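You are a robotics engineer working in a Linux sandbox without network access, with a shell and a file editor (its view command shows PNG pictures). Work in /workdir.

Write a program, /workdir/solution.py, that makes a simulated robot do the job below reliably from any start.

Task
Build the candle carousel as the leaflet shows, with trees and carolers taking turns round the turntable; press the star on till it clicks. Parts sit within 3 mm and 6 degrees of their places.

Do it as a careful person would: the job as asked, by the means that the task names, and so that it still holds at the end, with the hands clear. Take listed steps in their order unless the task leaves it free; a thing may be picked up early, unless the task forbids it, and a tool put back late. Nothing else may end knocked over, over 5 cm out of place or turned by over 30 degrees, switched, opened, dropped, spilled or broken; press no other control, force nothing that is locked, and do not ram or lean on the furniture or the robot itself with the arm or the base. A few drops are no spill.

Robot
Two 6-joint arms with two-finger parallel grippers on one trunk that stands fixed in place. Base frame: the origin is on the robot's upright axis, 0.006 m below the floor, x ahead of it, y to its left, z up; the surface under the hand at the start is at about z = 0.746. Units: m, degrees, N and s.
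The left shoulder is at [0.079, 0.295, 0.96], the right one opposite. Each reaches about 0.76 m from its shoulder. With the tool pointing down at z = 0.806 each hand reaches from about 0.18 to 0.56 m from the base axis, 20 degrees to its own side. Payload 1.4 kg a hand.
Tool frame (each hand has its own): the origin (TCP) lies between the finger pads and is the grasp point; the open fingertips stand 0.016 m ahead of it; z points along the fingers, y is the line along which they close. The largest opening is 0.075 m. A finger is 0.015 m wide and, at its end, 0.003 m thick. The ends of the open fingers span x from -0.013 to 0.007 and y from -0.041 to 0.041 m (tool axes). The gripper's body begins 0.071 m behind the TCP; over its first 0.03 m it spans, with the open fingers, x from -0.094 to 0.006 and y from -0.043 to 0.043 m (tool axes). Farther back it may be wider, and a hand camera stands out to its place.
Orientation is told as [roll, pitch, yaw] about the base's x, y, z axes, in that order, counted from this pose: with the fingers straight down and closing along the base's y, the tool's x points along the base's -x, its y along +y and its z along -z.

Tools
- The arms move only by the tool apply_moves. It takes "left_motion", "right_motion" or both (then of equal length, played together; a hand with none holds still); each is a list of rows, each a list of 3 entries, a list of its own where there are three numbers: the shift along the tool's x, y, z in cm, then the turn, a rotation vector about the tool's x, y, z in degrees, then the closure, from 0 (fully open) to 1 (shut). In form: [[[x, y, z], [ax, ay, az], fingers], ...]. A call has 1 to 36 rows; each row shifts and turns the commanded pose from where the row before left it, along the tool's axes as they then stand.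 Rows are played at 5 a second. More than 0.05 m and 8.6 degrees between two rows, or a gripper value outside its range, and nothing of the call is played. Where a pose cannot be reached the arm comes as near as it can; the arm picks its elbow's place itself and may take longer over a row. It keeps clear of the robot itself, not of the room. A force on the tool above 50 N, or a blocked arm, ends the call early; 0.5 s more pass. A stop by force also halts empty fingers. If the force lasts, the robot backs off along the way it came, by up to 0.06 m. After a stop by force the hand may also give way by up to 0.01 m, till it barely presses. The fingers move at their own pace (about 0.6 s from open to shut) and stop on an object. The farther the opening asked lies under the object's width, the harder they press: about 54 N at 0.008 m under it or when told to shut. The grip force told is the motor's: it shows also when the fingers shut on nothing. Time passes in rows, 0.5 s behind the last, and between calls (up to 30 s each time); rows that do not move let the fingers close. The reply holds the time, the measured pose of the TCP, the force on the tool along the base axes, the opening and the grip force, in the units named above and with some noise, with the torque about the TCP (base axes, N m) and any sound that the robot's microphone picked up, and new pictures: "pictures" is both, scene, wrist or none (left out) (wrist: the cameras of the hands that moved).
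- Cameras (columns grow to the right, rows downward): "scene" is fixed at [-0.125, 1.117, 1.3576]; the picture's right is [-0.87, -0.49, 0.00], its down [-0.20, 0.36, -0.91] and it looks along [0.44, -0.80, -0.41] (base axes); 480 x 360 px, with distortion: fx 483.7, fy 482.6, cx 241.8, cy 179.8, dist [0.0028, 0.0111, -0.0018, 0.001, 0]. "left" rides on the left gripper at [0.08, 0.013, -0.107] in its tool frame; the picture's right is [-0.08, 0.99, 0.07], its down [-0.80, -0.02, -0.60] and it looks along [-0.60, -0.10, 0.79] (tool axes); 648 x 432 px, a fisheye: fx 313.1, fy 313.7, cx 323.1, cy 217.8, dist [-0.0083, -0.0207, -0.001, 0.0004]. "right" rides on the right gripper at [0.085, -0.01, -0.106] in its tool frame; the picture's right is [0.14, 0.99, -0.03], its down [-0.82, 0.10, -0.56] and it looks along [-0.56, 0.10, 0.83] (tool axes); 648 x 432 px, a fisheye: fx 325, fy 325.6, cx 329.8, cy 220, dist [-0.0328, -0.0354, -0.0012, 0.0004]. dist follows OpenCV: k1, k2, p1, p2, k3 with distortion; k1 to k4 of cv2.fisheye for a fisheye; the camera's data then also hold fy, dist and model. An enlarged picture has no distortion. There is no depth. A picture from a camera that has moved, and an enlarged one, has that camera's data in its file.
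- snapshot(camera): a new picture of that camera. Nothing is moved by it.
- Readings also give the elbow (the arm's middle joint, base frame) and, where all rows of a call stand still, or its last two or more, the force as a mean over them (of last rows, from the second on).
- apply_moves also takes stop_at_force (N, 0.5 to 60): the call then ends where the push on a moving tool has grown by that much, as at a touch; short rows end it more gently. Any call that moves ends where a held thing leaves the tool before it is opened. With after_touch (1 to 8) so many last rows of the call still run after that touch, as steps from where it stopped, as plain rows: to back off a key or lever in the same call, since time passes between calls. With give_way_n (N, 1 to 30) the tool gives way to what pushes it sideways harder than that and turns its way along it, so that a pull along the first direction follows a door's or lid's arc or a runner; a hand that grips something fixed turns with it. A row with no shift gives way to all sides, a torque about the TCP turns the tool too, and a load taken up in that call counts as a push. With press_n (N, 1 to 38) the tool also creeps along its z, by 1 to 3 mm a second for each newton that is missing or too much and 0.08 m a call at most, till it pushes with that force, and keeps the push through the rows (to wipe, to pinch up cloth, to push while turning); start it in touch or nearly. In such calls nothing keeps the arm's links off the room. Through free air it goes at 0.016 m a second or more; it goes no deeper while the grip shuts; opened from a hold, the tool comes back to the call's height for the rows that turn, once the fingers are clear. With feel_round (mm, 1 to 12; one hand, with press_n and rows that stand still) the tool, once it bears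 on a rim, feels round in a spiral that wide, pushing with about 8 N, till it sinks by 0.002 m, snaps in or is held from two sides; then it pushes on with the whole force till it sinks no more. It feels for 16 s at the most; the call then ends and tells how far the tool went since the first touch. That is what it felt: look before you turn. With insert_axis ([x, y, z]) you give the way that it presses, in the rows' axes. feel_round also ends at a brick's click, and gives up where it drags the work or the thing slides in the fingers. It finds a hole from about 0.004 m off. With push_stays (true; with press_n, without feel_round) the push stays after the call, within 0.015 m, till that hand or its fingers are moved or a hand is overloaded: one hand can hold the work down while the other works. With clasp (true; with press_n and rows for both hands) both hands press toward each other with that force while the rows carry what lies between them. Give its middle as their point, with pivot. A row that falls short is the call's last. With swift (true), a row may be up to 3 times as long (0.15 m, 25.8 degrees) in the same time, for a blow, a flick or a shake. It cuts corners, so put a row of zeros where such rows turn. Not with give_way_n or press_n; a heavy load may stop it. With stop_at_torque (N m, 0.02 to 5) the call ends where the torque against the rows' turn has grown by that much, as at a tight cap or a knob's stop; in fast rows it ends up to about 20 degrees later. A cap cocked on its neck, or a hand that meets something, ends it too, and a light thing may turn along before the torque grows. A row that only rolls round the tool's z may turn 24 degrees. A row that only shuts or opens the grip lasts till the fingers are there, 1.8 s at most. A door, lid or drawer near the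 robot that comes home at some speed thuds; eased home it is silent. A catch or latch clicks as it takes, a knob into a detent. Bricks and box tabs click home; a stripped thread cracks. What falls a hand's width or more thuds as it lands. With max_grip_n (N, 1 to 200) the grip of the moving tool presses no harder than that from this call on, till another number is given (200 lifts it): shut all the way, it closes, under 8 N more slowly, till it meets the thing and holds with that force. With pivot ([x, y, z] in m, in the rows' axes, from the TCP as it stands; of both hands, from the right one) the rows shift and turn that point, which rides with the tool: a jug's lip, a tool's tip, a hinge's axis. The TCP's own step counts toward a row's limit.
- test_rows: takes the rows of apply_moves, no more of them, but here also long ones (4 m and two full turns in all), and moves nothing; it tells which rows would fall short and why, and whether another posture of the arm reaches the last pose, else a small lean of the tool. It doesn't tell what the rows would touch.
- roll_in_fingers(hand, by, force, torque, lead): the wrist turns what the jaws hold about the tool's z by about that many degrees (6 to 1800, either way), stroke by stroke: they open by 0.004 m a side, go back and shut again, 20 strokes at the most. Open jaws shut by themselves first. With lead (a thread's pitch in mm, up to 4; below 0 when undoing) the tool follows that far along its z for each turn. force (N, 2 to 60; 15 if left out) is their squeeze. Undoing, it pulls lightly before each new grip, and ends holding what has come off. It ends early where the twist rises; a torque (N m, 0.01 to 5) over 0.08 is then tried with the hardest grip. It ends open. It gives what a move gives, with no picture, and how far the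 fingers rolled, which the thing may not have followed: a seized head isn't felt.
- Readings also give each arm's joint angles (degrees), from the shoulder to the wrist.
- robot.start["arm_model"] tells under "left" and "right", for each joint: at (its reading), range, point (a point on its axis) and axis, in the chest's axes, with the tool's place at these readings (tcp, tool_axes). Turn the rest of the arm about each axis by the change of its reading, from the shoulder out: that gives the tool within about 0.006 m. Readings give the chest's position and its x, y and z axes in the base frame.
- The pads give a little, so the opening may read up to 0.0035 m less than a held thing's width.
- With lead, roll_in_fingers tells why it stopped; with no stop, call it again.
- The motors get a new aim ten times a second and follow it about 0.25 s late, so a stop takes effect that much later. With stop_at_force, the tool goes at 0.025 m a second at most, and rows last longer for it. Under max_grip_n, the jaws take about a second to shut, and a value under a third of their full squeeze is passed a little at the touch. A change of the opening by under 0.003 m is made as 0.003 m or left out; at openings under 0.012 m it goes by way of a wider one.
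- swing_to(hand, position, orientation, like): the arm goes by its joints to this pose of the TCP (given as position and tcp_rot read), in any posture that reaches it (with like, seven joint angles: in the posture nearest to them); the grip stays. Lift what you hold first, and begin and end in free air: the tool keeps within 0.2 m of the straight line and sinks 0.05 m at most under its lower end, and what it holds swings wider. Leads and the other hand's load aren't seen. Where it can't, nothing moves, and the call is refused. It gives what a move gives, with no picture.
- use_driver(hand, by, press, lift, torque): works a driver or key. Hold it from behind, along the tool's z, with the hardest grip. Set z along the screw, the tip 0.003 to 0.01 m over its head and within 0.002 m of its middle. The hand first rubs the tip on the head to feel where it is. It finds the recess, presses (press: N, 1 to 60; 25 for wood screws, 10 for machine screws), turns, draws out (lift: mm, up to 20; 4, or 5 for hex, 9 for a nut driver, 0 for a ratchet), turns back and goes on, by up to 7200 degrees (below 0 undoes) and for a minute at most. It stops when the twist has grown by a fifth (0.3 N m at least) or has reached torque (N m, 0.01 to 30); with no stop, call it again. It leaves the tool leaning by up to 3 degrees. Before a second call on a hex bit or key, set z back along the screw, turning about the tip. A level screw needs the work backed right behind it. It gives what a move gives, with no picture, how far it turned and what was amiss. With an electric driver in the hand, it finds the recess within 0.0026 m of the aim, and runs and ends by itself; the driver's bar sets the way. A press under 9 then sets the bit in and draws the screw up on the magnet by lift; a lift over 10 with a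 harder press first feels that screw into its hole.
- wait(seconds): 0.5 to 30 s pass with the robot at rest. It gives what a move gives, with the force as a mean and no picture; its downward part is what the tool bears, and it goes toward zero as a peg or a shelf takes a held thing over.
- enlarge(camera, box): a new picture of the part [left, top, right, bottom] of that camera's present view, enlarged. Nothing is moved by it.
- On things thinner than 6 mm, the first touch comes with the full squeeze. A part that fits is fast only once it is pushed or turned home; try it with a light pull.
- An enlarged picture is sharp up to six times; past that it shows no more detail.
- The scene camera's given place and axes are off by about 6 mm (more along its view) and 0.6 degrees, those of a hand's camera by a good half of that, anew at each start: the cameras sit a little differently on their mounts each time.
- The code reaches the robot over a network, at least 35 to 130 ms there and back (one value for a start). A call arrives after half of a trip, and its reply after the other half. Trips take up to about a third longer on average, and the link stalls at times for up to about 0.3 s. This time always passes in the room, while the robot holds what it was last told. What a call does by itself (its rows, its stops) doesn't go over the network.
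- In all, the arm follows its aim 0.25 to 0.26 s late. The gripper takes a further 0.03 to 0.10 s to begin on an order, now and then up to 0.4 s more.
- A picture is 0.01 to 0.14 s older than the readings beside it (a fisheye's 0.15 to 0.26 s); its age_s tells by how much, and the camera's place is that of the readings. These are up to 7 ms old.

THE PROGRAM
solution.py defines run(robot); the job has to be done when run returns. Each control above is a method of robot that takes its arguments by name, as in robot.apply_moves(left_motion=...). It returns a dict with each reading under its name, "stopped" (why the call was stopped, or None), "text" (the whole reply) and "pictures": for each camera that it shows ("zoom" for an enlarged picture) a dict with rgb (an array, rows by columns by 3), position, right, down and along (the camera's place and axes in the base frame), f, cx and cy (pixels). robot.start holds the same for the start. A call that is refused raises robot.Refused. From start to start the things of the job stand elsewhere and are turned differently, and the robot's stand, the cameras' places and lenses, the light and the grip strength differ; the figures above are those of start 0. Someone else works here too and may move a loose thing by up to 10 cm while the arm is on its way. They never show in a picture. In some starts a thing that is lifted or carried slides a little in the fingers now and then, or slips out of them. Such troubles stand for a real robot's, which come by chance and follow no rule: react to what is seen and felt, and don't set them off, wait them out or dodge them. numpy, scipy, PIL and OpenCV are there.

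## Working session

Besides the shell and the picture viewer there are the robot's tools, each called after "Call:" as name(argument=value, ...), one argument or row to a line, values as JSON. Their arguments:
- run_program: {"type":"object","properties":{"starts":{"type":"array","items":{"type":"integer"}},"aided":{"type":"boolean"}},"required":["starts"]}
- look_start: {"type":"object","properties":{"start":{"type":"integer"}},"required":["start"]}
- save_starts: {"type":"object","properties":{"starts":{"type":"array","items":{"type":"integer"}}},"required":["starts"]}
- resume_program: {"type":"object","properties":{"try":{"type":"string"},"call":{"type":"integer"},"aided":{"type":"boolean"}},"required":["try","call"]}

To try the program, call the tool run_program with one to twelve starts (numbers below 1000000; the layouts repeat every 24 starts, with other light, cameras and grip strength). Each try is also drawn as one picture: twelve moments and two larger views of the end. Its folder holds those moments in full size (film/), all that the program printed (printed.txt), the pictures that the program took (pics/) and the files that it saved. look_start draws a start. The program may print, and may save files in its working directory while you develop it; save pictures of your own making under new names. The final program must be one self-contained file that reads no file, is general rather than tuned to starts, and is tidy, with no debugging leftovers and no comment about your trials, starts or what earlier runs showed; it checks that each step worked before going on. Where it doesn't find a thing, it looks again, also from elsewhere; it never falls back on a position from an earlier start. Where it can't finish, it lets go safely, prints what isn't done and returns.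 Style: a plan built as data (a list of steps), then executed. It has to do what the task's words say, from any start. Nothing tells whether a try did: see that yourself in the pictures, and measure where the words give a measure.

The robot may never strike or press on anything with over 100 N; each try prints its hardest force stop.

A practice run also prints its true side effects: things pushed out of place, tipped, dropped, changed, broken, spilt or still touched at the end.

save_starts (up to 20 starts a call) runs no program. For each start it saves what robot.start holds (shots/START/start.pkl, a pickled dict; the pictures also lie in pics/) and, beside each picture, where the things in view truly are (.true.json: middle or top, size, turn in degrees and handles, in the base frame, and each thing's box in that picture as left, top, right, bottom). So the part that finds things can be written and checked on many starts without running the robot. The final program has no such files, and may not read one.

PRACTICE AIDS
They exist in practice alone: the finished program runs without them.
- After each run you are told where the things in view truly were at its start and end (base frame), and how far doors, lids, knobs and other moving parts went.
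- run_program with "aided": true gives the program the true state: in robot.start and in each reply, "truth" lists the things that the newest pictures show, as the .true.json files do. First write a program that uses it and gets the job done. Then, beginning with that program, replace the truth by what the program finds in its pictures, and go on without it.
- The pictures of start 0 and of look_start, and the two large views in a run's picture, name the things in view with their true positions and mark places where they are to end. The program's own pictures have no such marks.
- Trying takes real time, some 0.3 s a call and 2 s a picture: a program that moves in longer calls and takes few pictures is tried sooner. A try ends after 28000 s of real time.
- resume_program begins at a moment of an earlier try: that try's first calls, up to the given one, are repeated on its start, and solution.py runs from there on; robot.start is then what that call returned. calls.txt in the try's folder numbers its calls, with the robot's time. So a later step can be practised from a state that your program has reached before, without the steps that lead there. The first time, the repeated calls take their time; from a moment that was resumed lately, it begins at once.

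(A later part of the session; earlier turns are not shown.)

```bash
cd /workdir && cat src/a_geometry.py src/b_arm.py src/c_shapes.py src/d_kit.py
```

```text
import itertools
from contextlib import suppress
from dataclasses import dataclass
from functools import lru_cache

import cv2
import numpy as np
from scipy.optimize import least_squares
from scipy.sparse.csgraph import dijkstra
from scipy.spatial import ConvexHull
from scipy.spatial.distance import cdist
from scipy.spatial.transform import Rotation

MM = 0.001
DEG = np.pi / 180
UP = np.array([0.0, 0.0, 1.0])
HANDS = ("left", "right")
FINGERS_DOWN = np.diag([-1.0, 1.0, -1.0])


class Trouble(Exception):
    """A step did not work."""


# ---------------------------------------------------------------- geometry

def unit(v):
    v = np.asarray(v, float)
    return v / (np.linalg.norm(v, axis=-1, keepdims=True) + 1e-12)


def norm(v):
    return np.linalg.norm(v, axis=-1)


def turn(rotvec):
    rotvec = np.asarray(rotvec, float)
    return cv2.Rodrigues(rotvec)[0] if rotvec.ndim == 1 else Rotation.from_rotvec(rotvec).as_matrix()


def turn_of(matrix):
    return Rotation.from_matrix(matrix).as_rotvec()


def turn_onto(a, b):
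    """The shortest rotation that takes direction a to direction b."""
    axis = np.cross(a, b)
    return turn(unit(axis) * np.arctan2(norm(axis), np.dot(a, b)))


def pose(position=(0, 0, 0), rotation=np.eye(3)):
    result = np.zeros(max(np.shape(position)[:-1], np.shape(rotation)[:-2]) + (4, 4))
    result[..., :3, :3], result[..., :3, 3], result[..., 3, 3] = rotation, position, 1
    return result


def inverse(frame):
    return np.linalg.inv(frame)


def place(frame, points):
    origin = frame[:3, 3] if frame.ndim == 2 else frame[..., None, :3, 3]
    return np.asarray(points, float) @ frame[..., :3, :3].swapaxes(-1, -2) + origin


def shifted(frame, shift):
    return pose(frame[..., :3, 3] + shift, frame[..., :3, :3])


def nudged(frame, twist):
    """The frame shifted by twist[:3] and turned about its own origin by twist[3:]."""
    return pose(frame[:3, 3] + twist[:3], turn(twist[3:]) @ frame[:3, :3])


def twist_between(a, b):
    return np.r_[b[:3, 3] - a[:3, 3], turn_of(b[:3, :3] @ a[:3, :3].T)]


def lean_of(frame):
    return np.arccos(np.clip(frame[..., 2, 2], -1, 1))


def yaw_of(frame):
    level = turn_onto(frame[:3, 2], UP) @ frame[:3, 0]
    return np.arctan2(level[1], level[0])


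def heading(angle):
    return np.stack([np.cos(angle), np.sin(angle), np.zeros_like(angle)], -1)


def wrap(angle, period=2 * np.pi):
    return (angle + period / 2) % period - period / 2


def spun(angle):
    return pose(rotation=turn(np.multiply.outer(angle, UP)))


def pitched(angle):
    return pose(rotation=turn(np.multiply.outer(angle, [0, 1, 0])))


def hand_pose(position, yaw, tilt):
    """The tool with its fingers leaning by tilt from straight down, toward the heading yaw."""
    return pose(position) @ spun(yaw) @ pitched(-tilt) @ pose(rotation=FINGERS_DOWN)


def grid(*values):
    """All combinations of the values, as one array for each."""
    return [a.ravel() for a in np.meshgrid(*values, indexing="ij")]


def ramp(value, zero, one):
    return np.clip((value - zero) / (one - zero), 0, 1)


def peaks(points, scores, apart, count):
    """Indices of the best scores whose points keep apart from each other."""
    scores, found = scores.copy(), []
    while len(found) < count and len(scores) and scores.max() > -np.inf:
        found.append(int(scores.argmax()))
        scores[norm(points - points[found[-1]]) < apart] = -np.inf
    return found


# ---------------------------------------------------------------- arm kinematics

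SHOULDER = {"left": np.array([0.06, 0.3, 0.96]), "right": np.array([0.06, -0.3, 0.96])}
JOINT_AXES = np.eye(3)[[2, 1, 1, 1, 0, 2]]
LINKS = np.array([[20, 0, 0], [0, 0, 264], [245, 0, 60], [0, 0, -74], [0, 0, 0], [-44, 0, -166.3]]) * MM
JOINT_RANGE = np.array([[-148, 148], [-88, 118], [-88, 85], [-178, -2], [-88, 88], [-118, 118]]) * DEG


def forward(hand, joints):
    """The six joint frames and, last, the tool's pose."""
    joints = np.asarray(joints, float)
    frame, frames = pose(SHOULDER[hand]), []
    for k, (axis, link) in enumerate(zip(JOINT_AXES, LINKS)):
        skew, angle = np.pad(np.cross(np.eye(3), axis), (0, 1)), joints[..., k, None, None]
        frames.append(frame @ (np.eye(4) + np.sin(angle) * skew + (1 - np.cos(angle)) * (skew @ skew)))
        frame = frames[-1] @ pose(link)
    return np.stack(frames + [frame @ pose(rotation=FINGERS_DOWN)], -3)


def tool_pose(hand, joints):
    return forward(hand, joints)[..., 6, :, :]


def jacobian(hand, joints, point):
    """The twist at a point of the tool for a turn of each joint, as columns."""
    frames = forward(hand, joints)[:6]
    axes = np.einsum("jab,jb->ja", frames[:, :3, :3], JOINT_AXES)
    return np.c_[np.cross(axes, point - frames[:, :3, 3]), axes].T


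def joints_for(hand, tools):
    """Elbow-up joint angles for tool poses, and a measure of how far the arm stays from full stretch."""
    axes = tools[..., :3, :3] @ FINGERS_DOWN
    wrist = tools[..., :3, 3] - axes @ LINKS[5] - SHOULDER[hand]
    swing = np.arctan2(wrist[..., 1], wrist[..., 0])
    out, side = heading(swing), heading(swing + np.pi / 2)
    back = axes[..., 2]
    pitch = np.arctan2((back * out).sum(-1), back[..., 2])
    roll = -np.arcsin(np.clip((back * side).sum(-1), -1, 1))
    ahead = out * np.cos(pitch)[..., None] - UP * np.sin(pitch)[..., None]
    spin = np.arctan2(-(ahead * axes[..., 1]).sum(-1), (ahead * axes[..., 0]).sum(-1))
    far = norm(wrist[..., :2]) - LINKS[0, 0] - LINKS[3, 2] * np.sin(pitch)
    high = wrist[..., 2] - LINKS[3, 2] * np.cos(pitch)
    upper, fore = norm(LINKS[1]), norm(LINKS[2])
    cosine = (far ** 2 + high ** 2 - upper ** 2 - fore ** 2) / (2 * upper * fore)
    bend = np.arccos(np.clip(cosine, -1, 1))
    lift = np.arctan2(far, high) - np.arctan2(fore * np.sin(bend), upper + fore * np.cos(bend))
    elbow = bend - np.arctan2(LINKS[2, 0], LINKS[2, 2])
    return np.stack([swing, lift, elbow, pitch - lift - elbow, roll, spin], -1), (0.95 - cosine) * 2


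# ---------------------------------------------------------------- shapes

SKIN = 0.03 * MM


def spaced(length, spacing):
    count = max(1, int(np.ceil(length / spacing)))
    return (np.arange(count) + 0.5) / count


def along_lines(starts, ends, spacing):
    """Evenly spaced points on line pieces, and the index of the piece that each lies on."""
    counts = np.maximum(1, np.ceil(norm(ends - starts) / spacing)).astype(int)
    index = np.repeat(np.arange(len(counts)), counts)
    share = (np.arange(len(index)) - (np.cumsum(counts) - counts)[index] + 0.5) / counts[index]
    return starts[index] + share[:, None] * (ends - starts)[index], index


class Turned:
    """A solid of revolution. Its profile of (radius, height) in mm runs outward, up and inward.

    A third entry of 0 marks a corner of the profile that shows no edge.
    """

    def __init__(self, profile, at=(0, 0, 0)):
        self.at = np.asarray(at, float) * MM
        self.profile = np.array([row[:2] for row in profile], float) * MM
        self.rings = [i for i, row in enumerate(profile) if row[0] > 0 and len(row) == 2]
        step = np.diff(self.profile, axis=0)
        self.normals = unit(step[:, ::-1] * [1, -1])
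        heights = self.profile[:, 1]
        self.middle = self.at + UP * (heights.max() + heights.min()) / 2
        self.extent = np.hypot(self.profile[:, 0].max(), np.ptp(heights) / 2)
        self.corners = self.at + np.concatenate([ring_of(16, radius) + UP * z for radius, z in self.profile])

    def outline(self, eye, spacing):
        """Points, directions and outward normals of the rings and of the outline seen from eye."""
        pieces = []
        for i in self.rings:
            radius, height = self.profile[i]
            angles = 2 * np.pi * spaced(2 * np.pi * radius, min(spacing, radius))
            lean = unit(self.normals[max(i - 1, 0):i + 1].sum(0))
            out = heading(angles)
            pieces.append((out * radius + UP * height, heading(angles + np.pi / 2), out * lean[0] + UP * lean[1]))
        eye = eye - self.at
        low, high, normals = self.profile[:-1], self.profile[1:], self.normals
        cosine = (low[:, 0] - normals[:, 1] * (eye[2] - low[:, 1]) / np.maximum(normals[:, 0], 1e-6))
        cosine = cosine / (norm(eye[:2]) + 1e-9)
        grazed = np.flatnonzero((normals[:, 0] > 0.05) & (np.abs(cosine) < 1))
        for side in (-1, 1) if len(grazed) else ():
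            out = heading(np.arctan2(eye[1], eye[0]) + side * np.arccos(cosine[grazed]))
            starts, ends, outward = (out * a[grazed, :1] + UP * a[grazed, 1:] for a in (low, high, normals))
            points, index = along_lines(starts, ends, spacing)
            pieces.append((points, unit(ends - starts)[index], outward[index]))
        points, directions, outward = (np.concatenate(a) for a in zip(*pieces))
        return points + self.at, directions, outward

    def hides(self, points, eye):
        start, way = (points - self.at)[:, None], (eye - points)[:, None]
        low, step = self.profile[:-1], np.diff(self.profile, axis=0)
        rise = np.where(np.abs(step[:, 1]) < 1e-6, 1e-6, step[:, 1])
        slope = step[:, 0] / rise
        radius, growth = low[:, 0] + slope * (start[..., 2] - low[:, 1]), slope * way[..., 2]
        a = (way[..., :2] ** 2).sum(-1) - growth ** 2 + 1e-15
        b = (start[..., :2] * way[..., :2]).sum(-1) - radius * growth
        square = b * b - a * ((start[..., :2] ** 2).sum(-1) - radius ** 2)
        hidden = np.zeros(len(points), bool)
        for sign in (-1, 1):
            share = (-b + sign * np.sqrt(np.maximum(square, 0))) / a
            level = (start[..., 2] + share * way[..., 2] - low[:, 1]) / rise
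            hidden |= ((square > 0) & (share > 0) & (share < 1) & (level >= 0) & (level <= 1)).any(1)
        return hidden

    def distance(self, points):
        """Distance from the solid with its holes filled; below zero inside it."""
        local = points - self.at
        radius, height = norm(local[:, :2])[:, None], local[:, 2:]
        outer = self.normals[:, 0] > 0.05
        low, high = self.profile[:-1][outer], self.profile[1:][outer]
        level = np.clip((height - low[:, 1]) / (high[:, 1] - low[:, 1]), 0, 1)
        aside = radius - (low[:, 0] + level * (high[:, 0] - low[:, 0]))
        beyond = np.maximum(low[:, 1] - height, height - high[:, 1])
        outside = np.hypot(np.maximum(aside, 0), np.maximum(beyond, 0))
        return np.where(outside > 0, outside, aside).min(1)


class Block:
    """The convex solid round some corners, given in mm."""

    def __init__(self, corners):
        self.corners = corners = np.asarray(corners, float) * MM
        hull = ConvexHull(corners)
        self.planes = hull.equations[np.unique(hull.equations.round(6), axis=0, return_index=True)[1]]
        edges = {}
        for face, others in enumerate(hull.neighbors):
            for other in others:
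                if hull.equations[face, :3] @ hull.equations[other, :3] < 0.97:
                    ends = tuple(sorted(set(hull.simplices[face]) & set(hull.simplices[other])))
                    edges[ends] = unit(hull.equations[face, :3] + hull.equations[other, :3])
        self.edges = corners[np.array(sorted(edges))]
        self.outward = np.array([edges[ends] for ends in sorted(edges)])
        self.middle = (corners.max(0) + corners.min(0)) / 2
        self.extent = norm(corners - self.middle).max()

    def outline(self, eye, spacing):
        points, index = along_lines(self.edges[:, 0], self.edges[:, 1], spacing)
        return points, unit(self.edges[:, 1] - self.edges[:, 0])[index], self.outward[index]

    def hides(self, points, eye):
        gap = points @ self.planes[:, :3].T + self.planes[:, 3]
        rate = (eye - points) @ self.planes[:, :3].T + 1e-15
        enter = np.where(rate < 0, -gap / rate, 0).max(1)
        leave = np.where(rate > 0, -gap / rate, 1).min(1)
        return np.maximum(enter, 0) < np.minimum(leave, 1)

    def distance(self, points):
        return (points @ self.planes[:, :3].T + self.planes[:, 3]).max(1)


class Balls:
    """Balls that stand for something bulky; centres and radii in m."""

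    def __init__(self, centres, radii):
        self.centres, self.radii = centres, radii
        self.corners = np.r_[centres - radii[:, None], centres + radii[:, None]]
        self.middle = centres.mean(0)
        self.extent = (norm(centres - self.middle) + radii).max()

    def hides(self, points, eye):
        way = self.centres - eye
        along = np.clip(unit(points - eye) @ way.T, 0, norm(points - eye)[:, None])
        beside = (way ** 2).sum(1) - 2 * along * (unit(points - eye) @ way.T) + along ** 2
        return (beside < self.radii ** 2).any(1)

    def distance(self, points):
        return (cdist(points, self.centres) - self.radii).min(1)


def slab(outline, low, high, frame=None):
    corners = np.array([(x, y, z) for z in (low, high) for x, y, *_ in outline], float)
    return Block(corners if frame is None else place(frame, corners))


def box(x, y, z, frame=None):
    return slab(list(itertools.product(x, y)), *z, frame)


def ring_of(count, radius, first=0.0):
    return radius * heading(first + 2 * np.pi * np.arange(count) / count)


class Frame:
    """A pose that may ride on another one."""

    def __init__(self, local=None, parent=None):
        self.local, self.parent = pose() if local is None else local, parent

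    @property
    def world(self):
        return self.local if self.parent is None else self.parent.world @ self.local

    @world.setter
    def world(self, value):
        self.local = value if self.parent is None else inverse(self.parent.world) @ value

    @property
    def position(self):
        return self.world[:3, 3]

    def ride_on(self, parent):
        world = self.world
        self.parent, self.world = parent, world

    def chain(self):
        return [self] + ([] if self.parent is None else self.parent.chain())


class Body(Frame):
    """Solids at a pose, enlarged by scale."""

    def __init__(self, kind, solids, scale=1.0, local=None, parent=None):
        super().__init__(local, parent)
        self.kind, self.solids, self.scale = kind, solids, scale
        self.corners = np.concatenate([solid.corners for solid in solids])

    @property
    def middle(self):
        return place(self.world, (self.corners.max(0) + self.corners.min(0)) / 2 * self.scale)

    def point(self, local_mm):
        return place(self.world, np.asarray(local_mm, float) * MM * self.scale)

    def own(self, points):
        return place(inverse(self.world), points) / self.scale

    def outline(self, eye, spacing):
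        eye, frame = self.own(eye), self.world
        pieces = [solid.outline(eye, spacing / self.scale) for solid in self.solids]
        points, directions, outward = (np.concatenate(a) for a in zip(*pieces))
        return place(frame, points * self.scale), directions @ frame[:3, :3].T, outward @ frame[:3, :3].T

    def hides(self, points, eye):
        points, eye = self.own(points), self.own(eye)
        rays, hidden = unit(points - eye), np.zeros(len(points), bool)
        for solid in self.solids:
            way = solid.middle - eye
            near = ~hidden & (way @ way - (rays @ way) ** 2 < (solid.extent + MM) ** 2)
            if near.any():
                hidden[near] = solid.hides(points[near], eye)
        return hidden

    def distance(self, points, limits):
        """Distances of points from the body, cut off at their limits."""
        points, result = self.own(points), limits.copy()
        for solid in self.solids:
            near = np.flatnonzero(((points - solid.middle) ** 2).sum(1) < (solid.extent + result / self.scale) ** 2)
            if len(near):
                result[near] = np.minimum(result[near], solid.distance(points[near]) * self.scale)
        return result

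    def bounds(self):
        corners = place(self.world, self.corners * self.scale)
        return corners.min(0), corners.max(0)

    def skeleton(self):
        """A few points, in its own frame, that stand for the body."""
        points = np.concatenate([solid.outline(np.ones(3), 8 * MM)[0] for solid in self.solids]) * self.scale
        return points[peaks(points, norm(points - points.mean(0)), 12 * MM, 90)]


# ---------------------------------------------------------------- the kit (mm, at its nominal size)

@dataclass
class Mark:
    """A colour that shows at some spots of a part and not at others.

    A spot is x, y and z in the part, a step toward the eye and a step aside.
    """
    colour: str
    inside: np.ndarray
    outside: np.ndarray


def band(colour, radius, heights, plain=()):
    """A colour all round a turned part at these heights, but not beside it or at the plain heights."""
    beside = [(0, 0, z, 0, side * (radius + 5)) for z in heights for side in (-1, 1)]
    return Mark(colour, np.array([(0, 0, z, 0.9 * radius, side * radius) for z in heights for side in (-0.4, 0.4)]),
                np.array(beside + [(0, 0, z, 0.9 * radius, 0) for z in plain]))


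def patch(colour, inside, outside):
    return Mark(colour, *(np.pad(np.reshape(spots, (-1, 3)), ((0, 0), (0, 2))) for spots in (inside, outside)))


@dataclass(eq=False)
class Kind:
    """holds: height and width of each place to grip; depth: how far it goes into or onto its seat;
    period: the turn after which it looks the same, if it is not round; fallen: its lean when it has fallen over;
    contrast: how strongly its edges show.
    """
    name: str
    solids: list
    marks: list
    holds: list
    depth: float = 0.0
    period: float = 0.0
    fallen: float = 90 * DEG
    contrast: float = 0.48


def octagon(width):
    return ring_of(8, width / np.cos(22.5 * DEG), 22.5 * DEG)


SOCKETS, CUPS, PEGS = ring_of(4, 68, 45 * DEG), ring_of(4, 85), ring_of(4, 32.1)
BASE = Kind(
    "base",
    [slab(octagon(103.25), 0.4, 14.3), slab(octagon(100), 14.3, 17),
     Turned([(12.83, 17), (12.83, 30.3), (6.77, 30.3), (5.44, 28.8), (5.44, 17, 0)])]
    + [Turned([(11.47, 17), (11.47, 31.4), (7.64, 31.4), (6.29, 29.9), (6.29, 17, 0)], at) for at in SOCKETS]
    + [Turned([(15.9, 17, 0), (15.9, 17.8), (10.39, 17.8), (10.39, 31.5), (8.36, 31.5), (7.48, 30), (7.48, 17, 0)], at)
       for at in CUPS],
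    [patch("wood", np.r_[ring_of(4, 35), ring_of(8, 75)] + 17 * UP, ring_of(16, 128)),
     patch("red", np.r_[ring_of(12, 102), ring_of(12, 108, 0.26)] + 8 * UP, ring_of(6, 50) + 17 * UP)],
    holds=[(26, 25.7), (29, 25.7)], period=90 * DEG, fallen=0)
TURNTABLE = Kind(
    "turntable",
    [Turned([(0, 0), (3.1, 0), (5, 2.4), (5, 12.5), (47.1, 12.5), (47.1, 16.9), (46.1, 18), (9.53, 18), (9.53, 42),
             (6.73, 42), (4.47, 39.8), (4.47, 18, 0)])]
    + [Turned([(3, 18.05), (3, 24.5), (1.65, 26), (0, 26)], at) for at in PEGS],
    [patch("white", np.r_[ring_of(8, 42), ring_of(4, 28, 45 * DEG)] + 18 * UP, ring_of(12, 57) + 15 * UP),
     patch("wood", [(0, 0, 24), (0, 0, 32), (0, 0, 39)], ring_of(8, 42) + 18 * UP)],
    holds=[(31, 19), (35, 19)], depth=12.5, period=90 * DEG, fallen=20 * DEG)
TREE = Kind(
    "tree",
    [Turned([(3.53, 8, 0), (3.53, 1.46), (4.94, 0), (9.46, 0), (9.46, 16), (11.9, 16), (7.15, 29), (10.45, 29),
             (5.22, 42), (7.97, 42), (1.07, 55), (0, 55)])],
    [band("green", 8, (5, 12, 19, 26, 33, 43), (-7, 66))],
    holds=[(18, 23.8), (22, 23.8)], depth=8, fallen=96 * DEG, contrast=0.31)
CAROLER = Kind(
    "caroler",
    [Turned([(3.53, 8, 0), (3.53, 1.46), (4.94, 0), (10.55, 0), (10.55, 12), (10.55, 14.8), (10.55, 23), (5.53, 26.5),
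             (7.9, 30, 0), (7.9, 36.1), (8.86, 36.1), (8.86, 38.1), (6.58, 38.1), (6.58, 50), (0, 50)])],
    [band("red", 10.5, (4, 8, 18, 21), (-7, 42)), patch("dark", [(0, 0, 43), (0, 0, 48)], [(0, 0, 64)])],
    holds=[(15, 21.1), (19, 21.1)], depth=8, contrast=0.35)
PILLAR = Kind(
    "pillar",
    [Turned([(0, 0), (4.2, 0), (5.8, 2), (5.8, 14.3), (7.5, 14.3, 0), (8.46, 15.5), (8.46, 19.7), (8.46, 23.4),
             (8.46, 60.5), (8.46, 70), (8.46, 103.4), (8.46, 107.1), (8.46, 113.3), (7.5, 114.5), (4.1, 114.5),
             (4.1, 122, 0), (1.7, 127.7), (0, 127.7)])],
    [band("green", 8.5, (64, 67), (48, 52, 80, 84)), band("wood", 8.5, (22, 35, 50, 80, 92, 105), (65, 65))],
    holds=[(70, 16.9), (98, 16.9)], depth=14.3, contrast=0.34)
CROSS = Kind(
    "cross",
    [Turned([(14, 0), (14, 23.7), (6.77, 23.7), (4.62, 21.75), (4.62, 0, 0)])]
    + [Turned([(4.85, 0, 0), (11.5, 0), (11.5, 6.6), (4.85, 6.6), (4.85, 0, 0)], at) for at in SOCKETS]
    + [box((8, 60), (-6.37, 6.37), (0, 6.3), spun(angle * DEG)) for angle in range(45, 360, 90)],
    [patch("red", np.concatenate([share * SOCKETS for share in (0.3, 0.6, 0.88, 1.1)]) + 6 * UP,
           np.r_[ring_of(4, 40), ring_of(4, 60), 1.3 * SOCKETS])],
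    holds=[(16, 28), (19, 28)], depth=13.2, period=90 * DEG, fallen=0)
SPINDLE = Kind(
    "spindle",
    [Turned([(0, 0), (2.6, 0), (3.9, 1.8, 0), (3.9, 154, 0), (2.6, 155.8), (0, 155.8)])],
    [band("dark", 3.9, np.arange(42, 155, 10), (165, 170, 175))],
    holds=[(132, 7.8), (142, 7.8)], depth=20, contrast=0.55)
CANDLE = Kind(
    "candle",
    [Turned([(0, 0), (5.6, 0), (7.05, 2, 0), (7.05, 60.5, 0), (1.3, 68.9), (0, 68.9)])],
    [band("white", 7, (20, 29, 38, 47, 56, 62), (-7, 82))],
    holds=[(44, 14.1), (54, 14.1)], depth=13.7)
FAN = Kind(
    "fan",
    [Turned([(4.5, 14, 0), (4.5, 2.2), (6.7, 0), (13.9, 0), (13.9, 30.3), (12.43, 32), (2.79, 32), (2.79, 39.3),
             (1.48, 40.8), (0, 40.8)])]
    + [slab([(x, side * y) for x, y in ((12, 2.9), (82.9, 16), (87.6, 12.15)) for side in (-1, 1)], -0.85, 0.85,
            spun(angle * DEG) @ pose(9.1 * UP, turn((23.7 * DEG, 0, 0)))) for angle in range(0, 360, 45)],
    [patch("wood", ring_of(6, 40) + 10 * UP, []),
     patch("spokes", np.concatenate([ring_of(40, radius, radius) for radius in (35, 48, 61, 74)]) + 10 * UP, [])],
    holds=[(22, 27.8), (25, 27.8)], depth=14, period=45 * DEG, fallen=0)
STAR = Kind(
    "star",
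    [Turned([(3.25, 9, 0), (3.25, 1.37), (4.86, 0), (9.13, 0), (9.13, 13.56), (0, 13.56)])]
    + [slab([(0, 0), (15.9, 0), 7.08 * heading(36 * DEG), 7.08 * heading(-36 * DEG)], -2.77, 2.77,
            pose(27.4 * UP) @ pitched(-90 * DEG) @ spun(angle * DEG)) for angle in range(0, 360, 72)],
    [band("yellow", 9, (4, 10), (-7,)), patch("yellow", [(0, 0, 23), (0, 0, 33), (0, -6, 29), (0, 6, 29)], [(0, 0, 50)])],
    holds=[(7, 18.3), (10, 18.3)], depth=8.8, period=180 * DEG, fallen=98 * DEG, contrast=0.22)
STAR_BY_ITS_FACES = Kind("star", STAR.solids, STAR.marks, holds=[(26.5, 5.5)], period=180 * DEG)
RACK = Kind(
    "rack",
    [box((-111, 111), (-114.5, 114.5), (0, 6)), box((78, 106), (-110, 110), (6, 18.5)),
     box((18, 46), (-110, 110), (6, 18)), box((-98, -70), (44, 72), (6, 35.5))],
    [patch("wood", np.c_[tuple(grid((-98, -35, 35, 98), (-100, -35, 35, 100), (6,)))],
           np.concatenate([ring_of(4, 125 / np.cos(angle), angle) for angle in (-0.65, -0.25, 0.25, 0.65)]))],
    holds=[], fallen=0, contrast=0.4)
KIT = {FAN: 1, CROSS: 1, TURNTABLE: 1, PILLAR: 4, CANDLE: 4, SPINDLE: 1, TREE: 2, CAROLER: 2, STAR: 1}
BASE_WEIGHT = 4.0
```

```bash
cd /workdir && cat src/e_pictures.py
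```

```text
# ---------------------------------------------------------------- pictures and model fitting

DIRECTIONS = 12
TABLE_HUE = np.array([0.04, 0.47])


def camera_pose(data):
    axes = np.array([data["right"], data["down"], data["along"]], float).T
    return pose(data["position"], Rotation.from_matrix(axes).as_matrix())


class Picture:
    """A camera's picture, with the frame of the camera that took it."""

    def __init__(self, data, camera, screens=()):
        self.rgb = np.asarray(data["rgb"])
        self.camera = camera
        self.size = np.array(self.rgb.shape[1::-1])
        self.focal = np.array([data["f"], data.get("fy", data["f"])])
        self.centre = np.array([data["cx"], data["cy"]])
        self.lens = np.asarray(data["dist"]) if data.get("model") == "fisheye" else None
        self.screens = list(screens)
        self.cache = {}

    def _bent(self, angle):
        return angle * np.polyval(np.r_[self.lens[::-1], 1], angle ** 2)

    def pixels(self, points):
        local = place(inverse(self.camera.world), points)
        if self.lens is None:
            return self.centre + self.focal * local[..., :2] / np.maximum(local[..., 2:], 1e-4)
        angle = np.minimum(np.arctan2(norm(local[..., :2]), local[..., 2]), 1.35)
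        return self.centre + self.focal * unit(local[..., :2]) * self._bent(angle)[..., None]

    def rays(self, pixels):
        flat = (np.asarray(pixels, float) - self.centre) / self.focal
        angle = np.arctan(norm(flat)) if self.lens is None else norm(flat)
        for _ in range(0 if self.lens is None else 8):
            angle = np.minimum(angle + norm(flat) - self._bent(angle), 1.5)
        local = np.concatenate([unit(flat) * np.sin(angle)[..., None], np.cos(angle)[..., None]], -1)
        return local @ self.camera.world[:3, :3].T

    def on_level(self, pixels, height):
        rays, eye = self.rays(pixels), self.camera.position
        return eye + rays * (height - eye[2]) / np.minimum(rays[..., 2:], -0.05)

    def covers(self, points, margin=3):
        pixels = self.pixels(points)
        ahead = unit(points - self.camera.position) @ self.camera.world[:3, 2] > np.cos(56 * DEG)
        return ahead & ((pixels > margin) & (pixels < self.size - 1 - margin)).all(-1)

    def shows(self, points, bodies):
        seen = self.covers(points)
        for body in list(bodies) + self.screens:
            if seen.any():
                seen[seen] = ~body.hides(points[seen], self.camera.position)
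        return seen

    def grain(self, point):
        """The length that one pixel covers at a point."""
        way = point - self.camera.position
        return (norm(way) if self.lens is not None else abs(way @ self.camera.world[:3, 2])) / self.focal[0]

    def level_for(self, length, point):
        """The coarsest level of the pyramid whose pixels cover no more than a length."""
        return int(np.clip(np.log2(length / self.grain(point)), 0, 3))

    def colours(self):
        """For each named colour, how much of it each pixel has; "free" marks those that no screen covers."""
        if "colours" not in self.cache:
            pixels = np.stack(grid(np.arange(4, self.size[1], 8), np.arange(4, self.size[0], 8))[::-1], 1)
            free = self.shows(self.camera.position + 0.45 * self.rays(pixels), [])
            free = free.reshape(self.size[::-1] // 8).astype(np.float32)
            red, green, blue = cv2.split(np.log(cv2.GaussianBlur(self.rgb.astype(np.float32), (0, 0), 1.0) + 6))
            hues, table = np.stack([red - green, green - blue], -1), TABLE_HUE
            for _ in range(5):
                weights = free * np.exp(-(norm(hues[4::8, 4::8] - table) / 0.08) ** 2) + 1e-9
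                table = np.average(hues[4::8, 4::8], (0, 1), np.stack([weights] * 2, -1))
            warmth, yellow = np.moveaxis(hues - table, -1, 0)
            around = cv2.GaussianBlur(free * blue[4::8, 4::8], (0, 0), 6) / (cv2.GaussianBlur(free, (0, 0), 6) + 1e-6)
            light = blue - cv2.resize(around, tuple(self.size))
            self.cache["colours"] = {
                "green": ramp(warmth, -0.04, -0.28), "red": ramp(warmth, 0.42, 0.75),
                "wood": ramp(warmth, 0.05, 0.2) * ramp(warmth, 0.75, 0.55), "warm": ramp(warmth, 0.1, 0.2),
                "yellow": ramp(yellow - 0.5 * np.abs(warmth - 0.35), 0, 0.8) * ramp(warmth, 0.05, 0.2),
                "white": ramp(light - yellow, 0, 0.8) * ramp(warmth, 0.5, 0.3),
                "dark": ramp(light + yellow, 0.1, -0.7) * ramp(warmth, -0.15, 0) * ramp(warmth, 0.75, 0.55),
                "unscreened": cv2.resize(cv2.erode(free, None), tuple(self.size))}
            self.blank([])
        return self.cache["colours"]

    def blank(self, bodies):
        """Leave the colours of just these bodies out of later searches."""
        free = self.colours()["free"] = self.colours()["unscreened"].copy()
        for body in bodies:
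            for corners in (place(body.world, solid.corners * body.scale) for solid in body.solids):
                if self.covers(corners).any():
                    cv2.fillConvexPoly(free, cv2.convexHull(np.rint(self.pixels(corners)).astype(np.int32)), 0)

    def sample(self, colour, points):
        """How much of a colour the points show, and whether they are in sight.

        The colour "spokes" stands for edges that run toward the middle of the points.
        """
        pixels = self.pixels(points)
        columns, rows = np.moveaxis(np.clip(np.rint(pixels), 0, self.size - 1).astype(int), -1, 0)
        seen = self.colours()["free"][rows, columns] * (columns % (self.size[0] - 1) > 0) * (rows % (self.size[1] - 1) > 0)
        if colour == "spokes":
            across = (pixels - pixels.sum(-2, keepdims=True) / max(pixels.shape[-2], 1))[..., ::-1] * [1, -1]
            return 3 * self.edge_score(pixels, across, 0) * seen, seen
        return self.colours()[colour][rows, columns] * seen, seen

    def slopes(self, level):
        """Colour gradients at a level of the pyramid, in units of the picture's noise."""
        if ("slopes", level) not in self.cache:
            image = self.rgb.astype(np.float32)
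            for _ in range(level):
                image = cv2.pyrDown(image)
            image = np.log(cv2.GaussianBlur(image, (0, 0), 1.0 if level == 0 else 0.6) + 30)
            image = image @ np.array([[0.33, 1, 0.4], [0.33, -1, 0.4], [0.33, 0, -0.8]], np.float32)
            slopes = np.stack([cv2.Sobel(image, -1, 1, 0), cv2.Sobel(image, -1, 0, 1)]) / 8
            noise = 1.48 * np.median(np.abs(slopes[:, ::3, ::3]), axis=(0, 1, 2))
            self.cache["slopes", level] = slopes / np.clip(noise, 0.002, 0.008).astype(np.float32)
        return self.cache["slopes", level]

    def edge_maps(self, level):
        """For each direction of an edge's normal, how well each pixel lies on such an edge."""
        if ("maps", level) not in self.cache:
            gx, gy = self.slopes(level)
            a, b = (cv2.GaussianBlur(m.sum(-1), (0, 0), 0.6) for m in (gx * gx - gy * gy, 2 * gx * gy))
            size, angle = np.hypot(a, b) ** 0.5, np.arctan2(b, a) / 2
            columns, rows = np.meshgrid(*(np.arange(n, dtype=np.float32) for n in size.shape[::-1]))
            beside = [cv2.remap(size, columns + s * np.cos(angle), rows + s * np.sin(angle), cv2.INTER_LINEAR)
                      for s in (-1, 1, -3, 3)]
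            crest = np.maximum(size - np.minimum(beside[2], beside[3]) - 1, 0) * (size >= np.maximum(*beside[:2]))
            crest = crest ** 2 / (crest ** 2 + 9)
            maps = [crest * np.maximum(np.cos(2 * (angle - np.pi * k / DIRECTIONS)), 0) ** 3 for k in range(DIRECTIONS)]
            self.cache["maps", level] = np.array([cv2.GaussianBlur(m, (0, 0), 1.0) * 2.5 for m in maps])
        return self.cache["maps", level]

    def edge_score(self, pixels, normals, level):
        """How well points with these normals lie on edges, from 0 to about 1 each."""
        maps = self.edge_maps(level)
        bins = np.rint(np.arctan2(normals[..., 1], normals[..., 0]) / np.pi * DIRECTIONS).astype(int) % DIRECTIONS
        at = np.clip(np.rint(pixels / 2 ** level).astype(int), 0, np.array(maps.shape[:0:-1]) - 1)
        return maps[bins, at[..., 1], at[..., 0]]

    def edges_near(self, pixels, normals, reach):
        """Offsets (pixels) and weights of the strongest edges along each normal."""
        level = int(np.clip(np.log2(reach / 6), 0, 3))
        half = int(np.ceil(reach / 2 ** level)) + 1
        tangents = normals[:, ::-1] * [-1, 1]
        spots = (pixels[:, None, None] / 2 ** level + np.arange(-half, half + 1)[:, None, None] * normals[:, None, None]
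                 + np.array([-2.0, 0, 2.0])[:, None] * tangents[:, None, None])
        spots = spots.reshape(len(pixels), -1, 2).astype(np.float32)
        gx, gy = (cv2.remap(s, spots, None, cv2.INTER_LINEAR).reshape(len(pixels), -1, 3, 3).mean(2)
                  for s in self.slopes(level))
        across = norm(gx * normals[:, :1, None] + gy * normals[:, 1:, None])
        skew = norm(gx * tangents[:, :1, None] + gy * tangents[:, 1:, None])[:, 1:-1]
        before, here, after = across[:, :-2], across[:, 1:-1], across[:, 2:]
        size = np.maximum(here - 1.5 * skew - 1, 0) * ((here > before) & (here >= after))
        offsets = np.arange(1 - half, half) + 0.5 * (after - before) / np.maximum(2 * here - before - after, 1e-6)
        best = np.argsort(-size, axis=1)[:, :3]
        size = np.take_along_axis(size, best, 1)
        return np.take_along_axis(offsets, best, 1) * 2 ** level * (size > 0), size / (size + 3)


class Trace:
    """The edges of a body that a picture should show."""

    def __init__(self, picture, body, others=(), spacing=6):
        self.picture, self.body = picture, body
        step = max(spacing * picture.grain(body.position), 0.6 * MM)
        points, directions, outward = body.outline(picture.camera.position, step)
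        seen = picture.shows(points + SKIN * outward, [body] + [b for b in others if b is not body])
        self.local = place(inverse(body.world), points[seen])
        self.directions = directions[seen] @ body.world[:3, :3]
        self.update()

    def update(self):
        self.points = place(self.body.world, self.local)
        self.pixels = self.picture.pixels(self.points)
        ahead = self.picture.pixels(place(self.body.world, self.local + 1e-5 * self.directions))
        self.normals = unit(ahead - self.pixels)[:, ::-1] * [1, -1]

    def match(self, reach):
        """Note the edges within reach (m) of each point, and how a shift of the point moves it over them."""
        self.pull = np.stack([((self.picture.pixels(self.points + 1e-5 * axis) - self.pixels) * self.normals).sum(1)
                              for axis in np.eye(3)], 1) / 1e-5
        self.reach = max(reach * np.median(norm(self.pull)), 2.5)
        self.offsets, self.weights = self.picture.edges_near(self.pixels, self.normals, self.reach)

    def support(self, slack=0.35 * MM):
        """For each point, how clearly an edge lies on it."""
        if not len(self.points):
            return np.zeros(0)
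        self.update()
        self.match(2 * slack)
        return (np.minimum(2 * self.weights, 1) * (np.abs(self.offsets) < self.reach / 2.2)).max(1)


def rarity(normals):
    """Weights that give edges of a rare direction more say."""
    weights = 1 / (0.25 + ((normals @ normals.T) ** 8).mean(1))
    return weights / weights.sum()


def leeway(frame, shift, angle, pivot=None, axes=None):
    """One-sigma twists of a frame, as columns: shifts along and turns about axes through pivot."""
    axes = np.eye(3) if axes is None else axes
    arm = np.zeros(3) if pivot is None else frame.position - pivot
    twists = [np.r_[size * axis, 0, 0, 0] for size, axis in zip(np.broadcast_to(shift, 3), axes.T) if size]
    twists += [size * np.r_[np.cross(axis, arm), axis] for size, axis in zip(np.broadcast_to(angle, 3), axes.T) if size]
    return np.array(twists).T


class Fit:
    """Moves the loose frames, within their leeway, till the bodies' edges lie on those of the pictures."""

    def __init__(self, pictures, bodies, loose, others=()):
        self.pictures, self.bodies, self.loose = pictures, bodies, loose
        self.others = list(dict.fromkeys(list(bodies) + list(others)))
        ends = np.cumsum([0] + [twists.shape[1] for twists in loose.values()])
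        self.columns = {frame: slice(a, b) for frame, a, b in zip(loose, ends, ends[1:])}
        self.moved = np.zeros(ends[-1])
        self.stiffness = np.eye(ends[-1])
        self.traces, self.score = [], 0.0

    def trace(self, reach):
        traces = [Trace(picture, body, self.others) for picture in self.pictures for body in self.bodies]
        self.traces = [trace for trace in traces if len(trace.points) > 3]
        for trace in self.traces:
            trace.match(reach)
        return bool(self.traces)

    def motion(self, points, frame, against):
        """How points riding on frame move against another frame, for each free parameter."""
        result = np.zeros((len(points), 3, len(self.moved)))
        for sign, chain in ((1, frame.chain()), (-1, against.chain())):
            for link in (link for link in chain if link in self.loose):
                twists = self.loose[link]
                swing = np.cross(twists[3:].T[None], (points - link.position)[:, None])
                result[:, :, self.columns[link]] += sign * (twists[:3] + swing.transpose(0, 2, 1))
        return result

    def apply(self, step):
        for frame in sorted(self.loose, key=lambda frame: -len(frame.chain())):
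            frame.world = nudged(frame.world, self.loose[frame] @ step[self.columns[frame]])
        self.moved += step

    def seek(self, picture, bodies, reach):
        """Slide the bodies together over a picture, by up to reach (m), to where they fit best."""
        traces = [Trace(picture, body, self.others) for body in bodies]
        points, pixels, normals = (np.concatenate([getattr(t, name) for t in traces])
                                   for name in ("points", "pixels", "normals"))
        if len(points) < 10:
            return self
        middle, thin = points.mean(0), slice(None, None, 1 + len(points) // 400)
        span = reach / picture.grain(middle)
        level = picture.level_for(min(reach / 6, 0.9 * MM), middle)
        steps = np.arange(-np.ceil(span / 2 ** level), np.ceil(span / 2 ** level) + 1) * 2 ** level
        shifts = np.stack(np.meshgrid(steps, steps), -1).reshape(-1, 2)
        scores = picture.edge_score(pixels[thin] + shifts[:, None], normals[thin], level) @ rarity(normals[thin])
        best = shifts[np.argmax(scores * (1 - 0.15 * (norm(shifts) / span) ** 2))]
        self.score = scores.max()
        slope = (picture.pixels(middle + 1e-5 * np.eye(3)) - picture.pixels(middle)).T / 1e-5
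        effect = slope @ self.motion(middle[None], bodies[0], picture.camera)[0]
        gain = np.linalg.solve(self.stiffness, effect.T)
        self.apply(gain @ np.linalg.solve(effect @ gain + 0.25 * np.eye(2), best))
        self.stiffness += effect.T @ effect / 4 ** level
        return self

    def try_spins(self, body):
        """Turn a body about its own axis to where it fits best."""
        trials, count = [], 18 if body.kind.period else 1
        for body.world in body.world @ spun(np.arange(count) / count * body.kind.period):
            traces = [Trace(picture, body) for picture in self.pictures]
            scores = [t.picture.edge_score(t.pixels, t.normals, t.picture.level_for(MM, body.position)) for t in traces]
            trials.append((np.concatenate(scores + [np.zeros(5)]).mean(), body.world))
        body.world = max(trials, key=lambda trial: trial[0])[1]
        return self

    def settle(self, *reaches):
        """Refine with edges looked for within each of these distances (m) in turn."""
        for reach in reaches:
            if not self.trace(reach):
                break
            effect = np.concatenate([np.einsum("ni,nik->nk", t.pull, self.motion(t.points, t.body, t.picture.camera))
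                                     for t in self.traces])
            offsets, weights = (np.concatenate([getattr(t, name) for t in self.traces]) for name in ("offsets", "weights"))
            spans = np.concatenate([np.full(len(t.points), t.reach) for t in self.traces])
            step = np.zeros(len(self.moved))
            for share in (0.5, 0.4, 0.33, 0.27, 0.22, 0.2):
                width = np.maximum(share * spans, 0.6)
                belief = weights * np.exp(-0.5 * ((offsets - (effect @ step)[:, None]) / width[:, None]) ** 2)
                total = belief.sum(1) + 1e-9
                weighted = effect.T * total / (total + 0.15) / (2 * width) ** 2
                self.stiffness = weighted @ effect + np.eye(len(step))
                step = np.linalg.solve(self.stiffness, weighted @ ((belief * offsets).sum(1) / total) - self.moved)
            self.apply(step)
        return self

    def support(self, body):
        """The share of a body's visible edges that the pictures bear out."""
        values = np.concatenate([np.zeros(5)] + [t.support() for t in self.traces if t.body is body])
        return values.mean()
```

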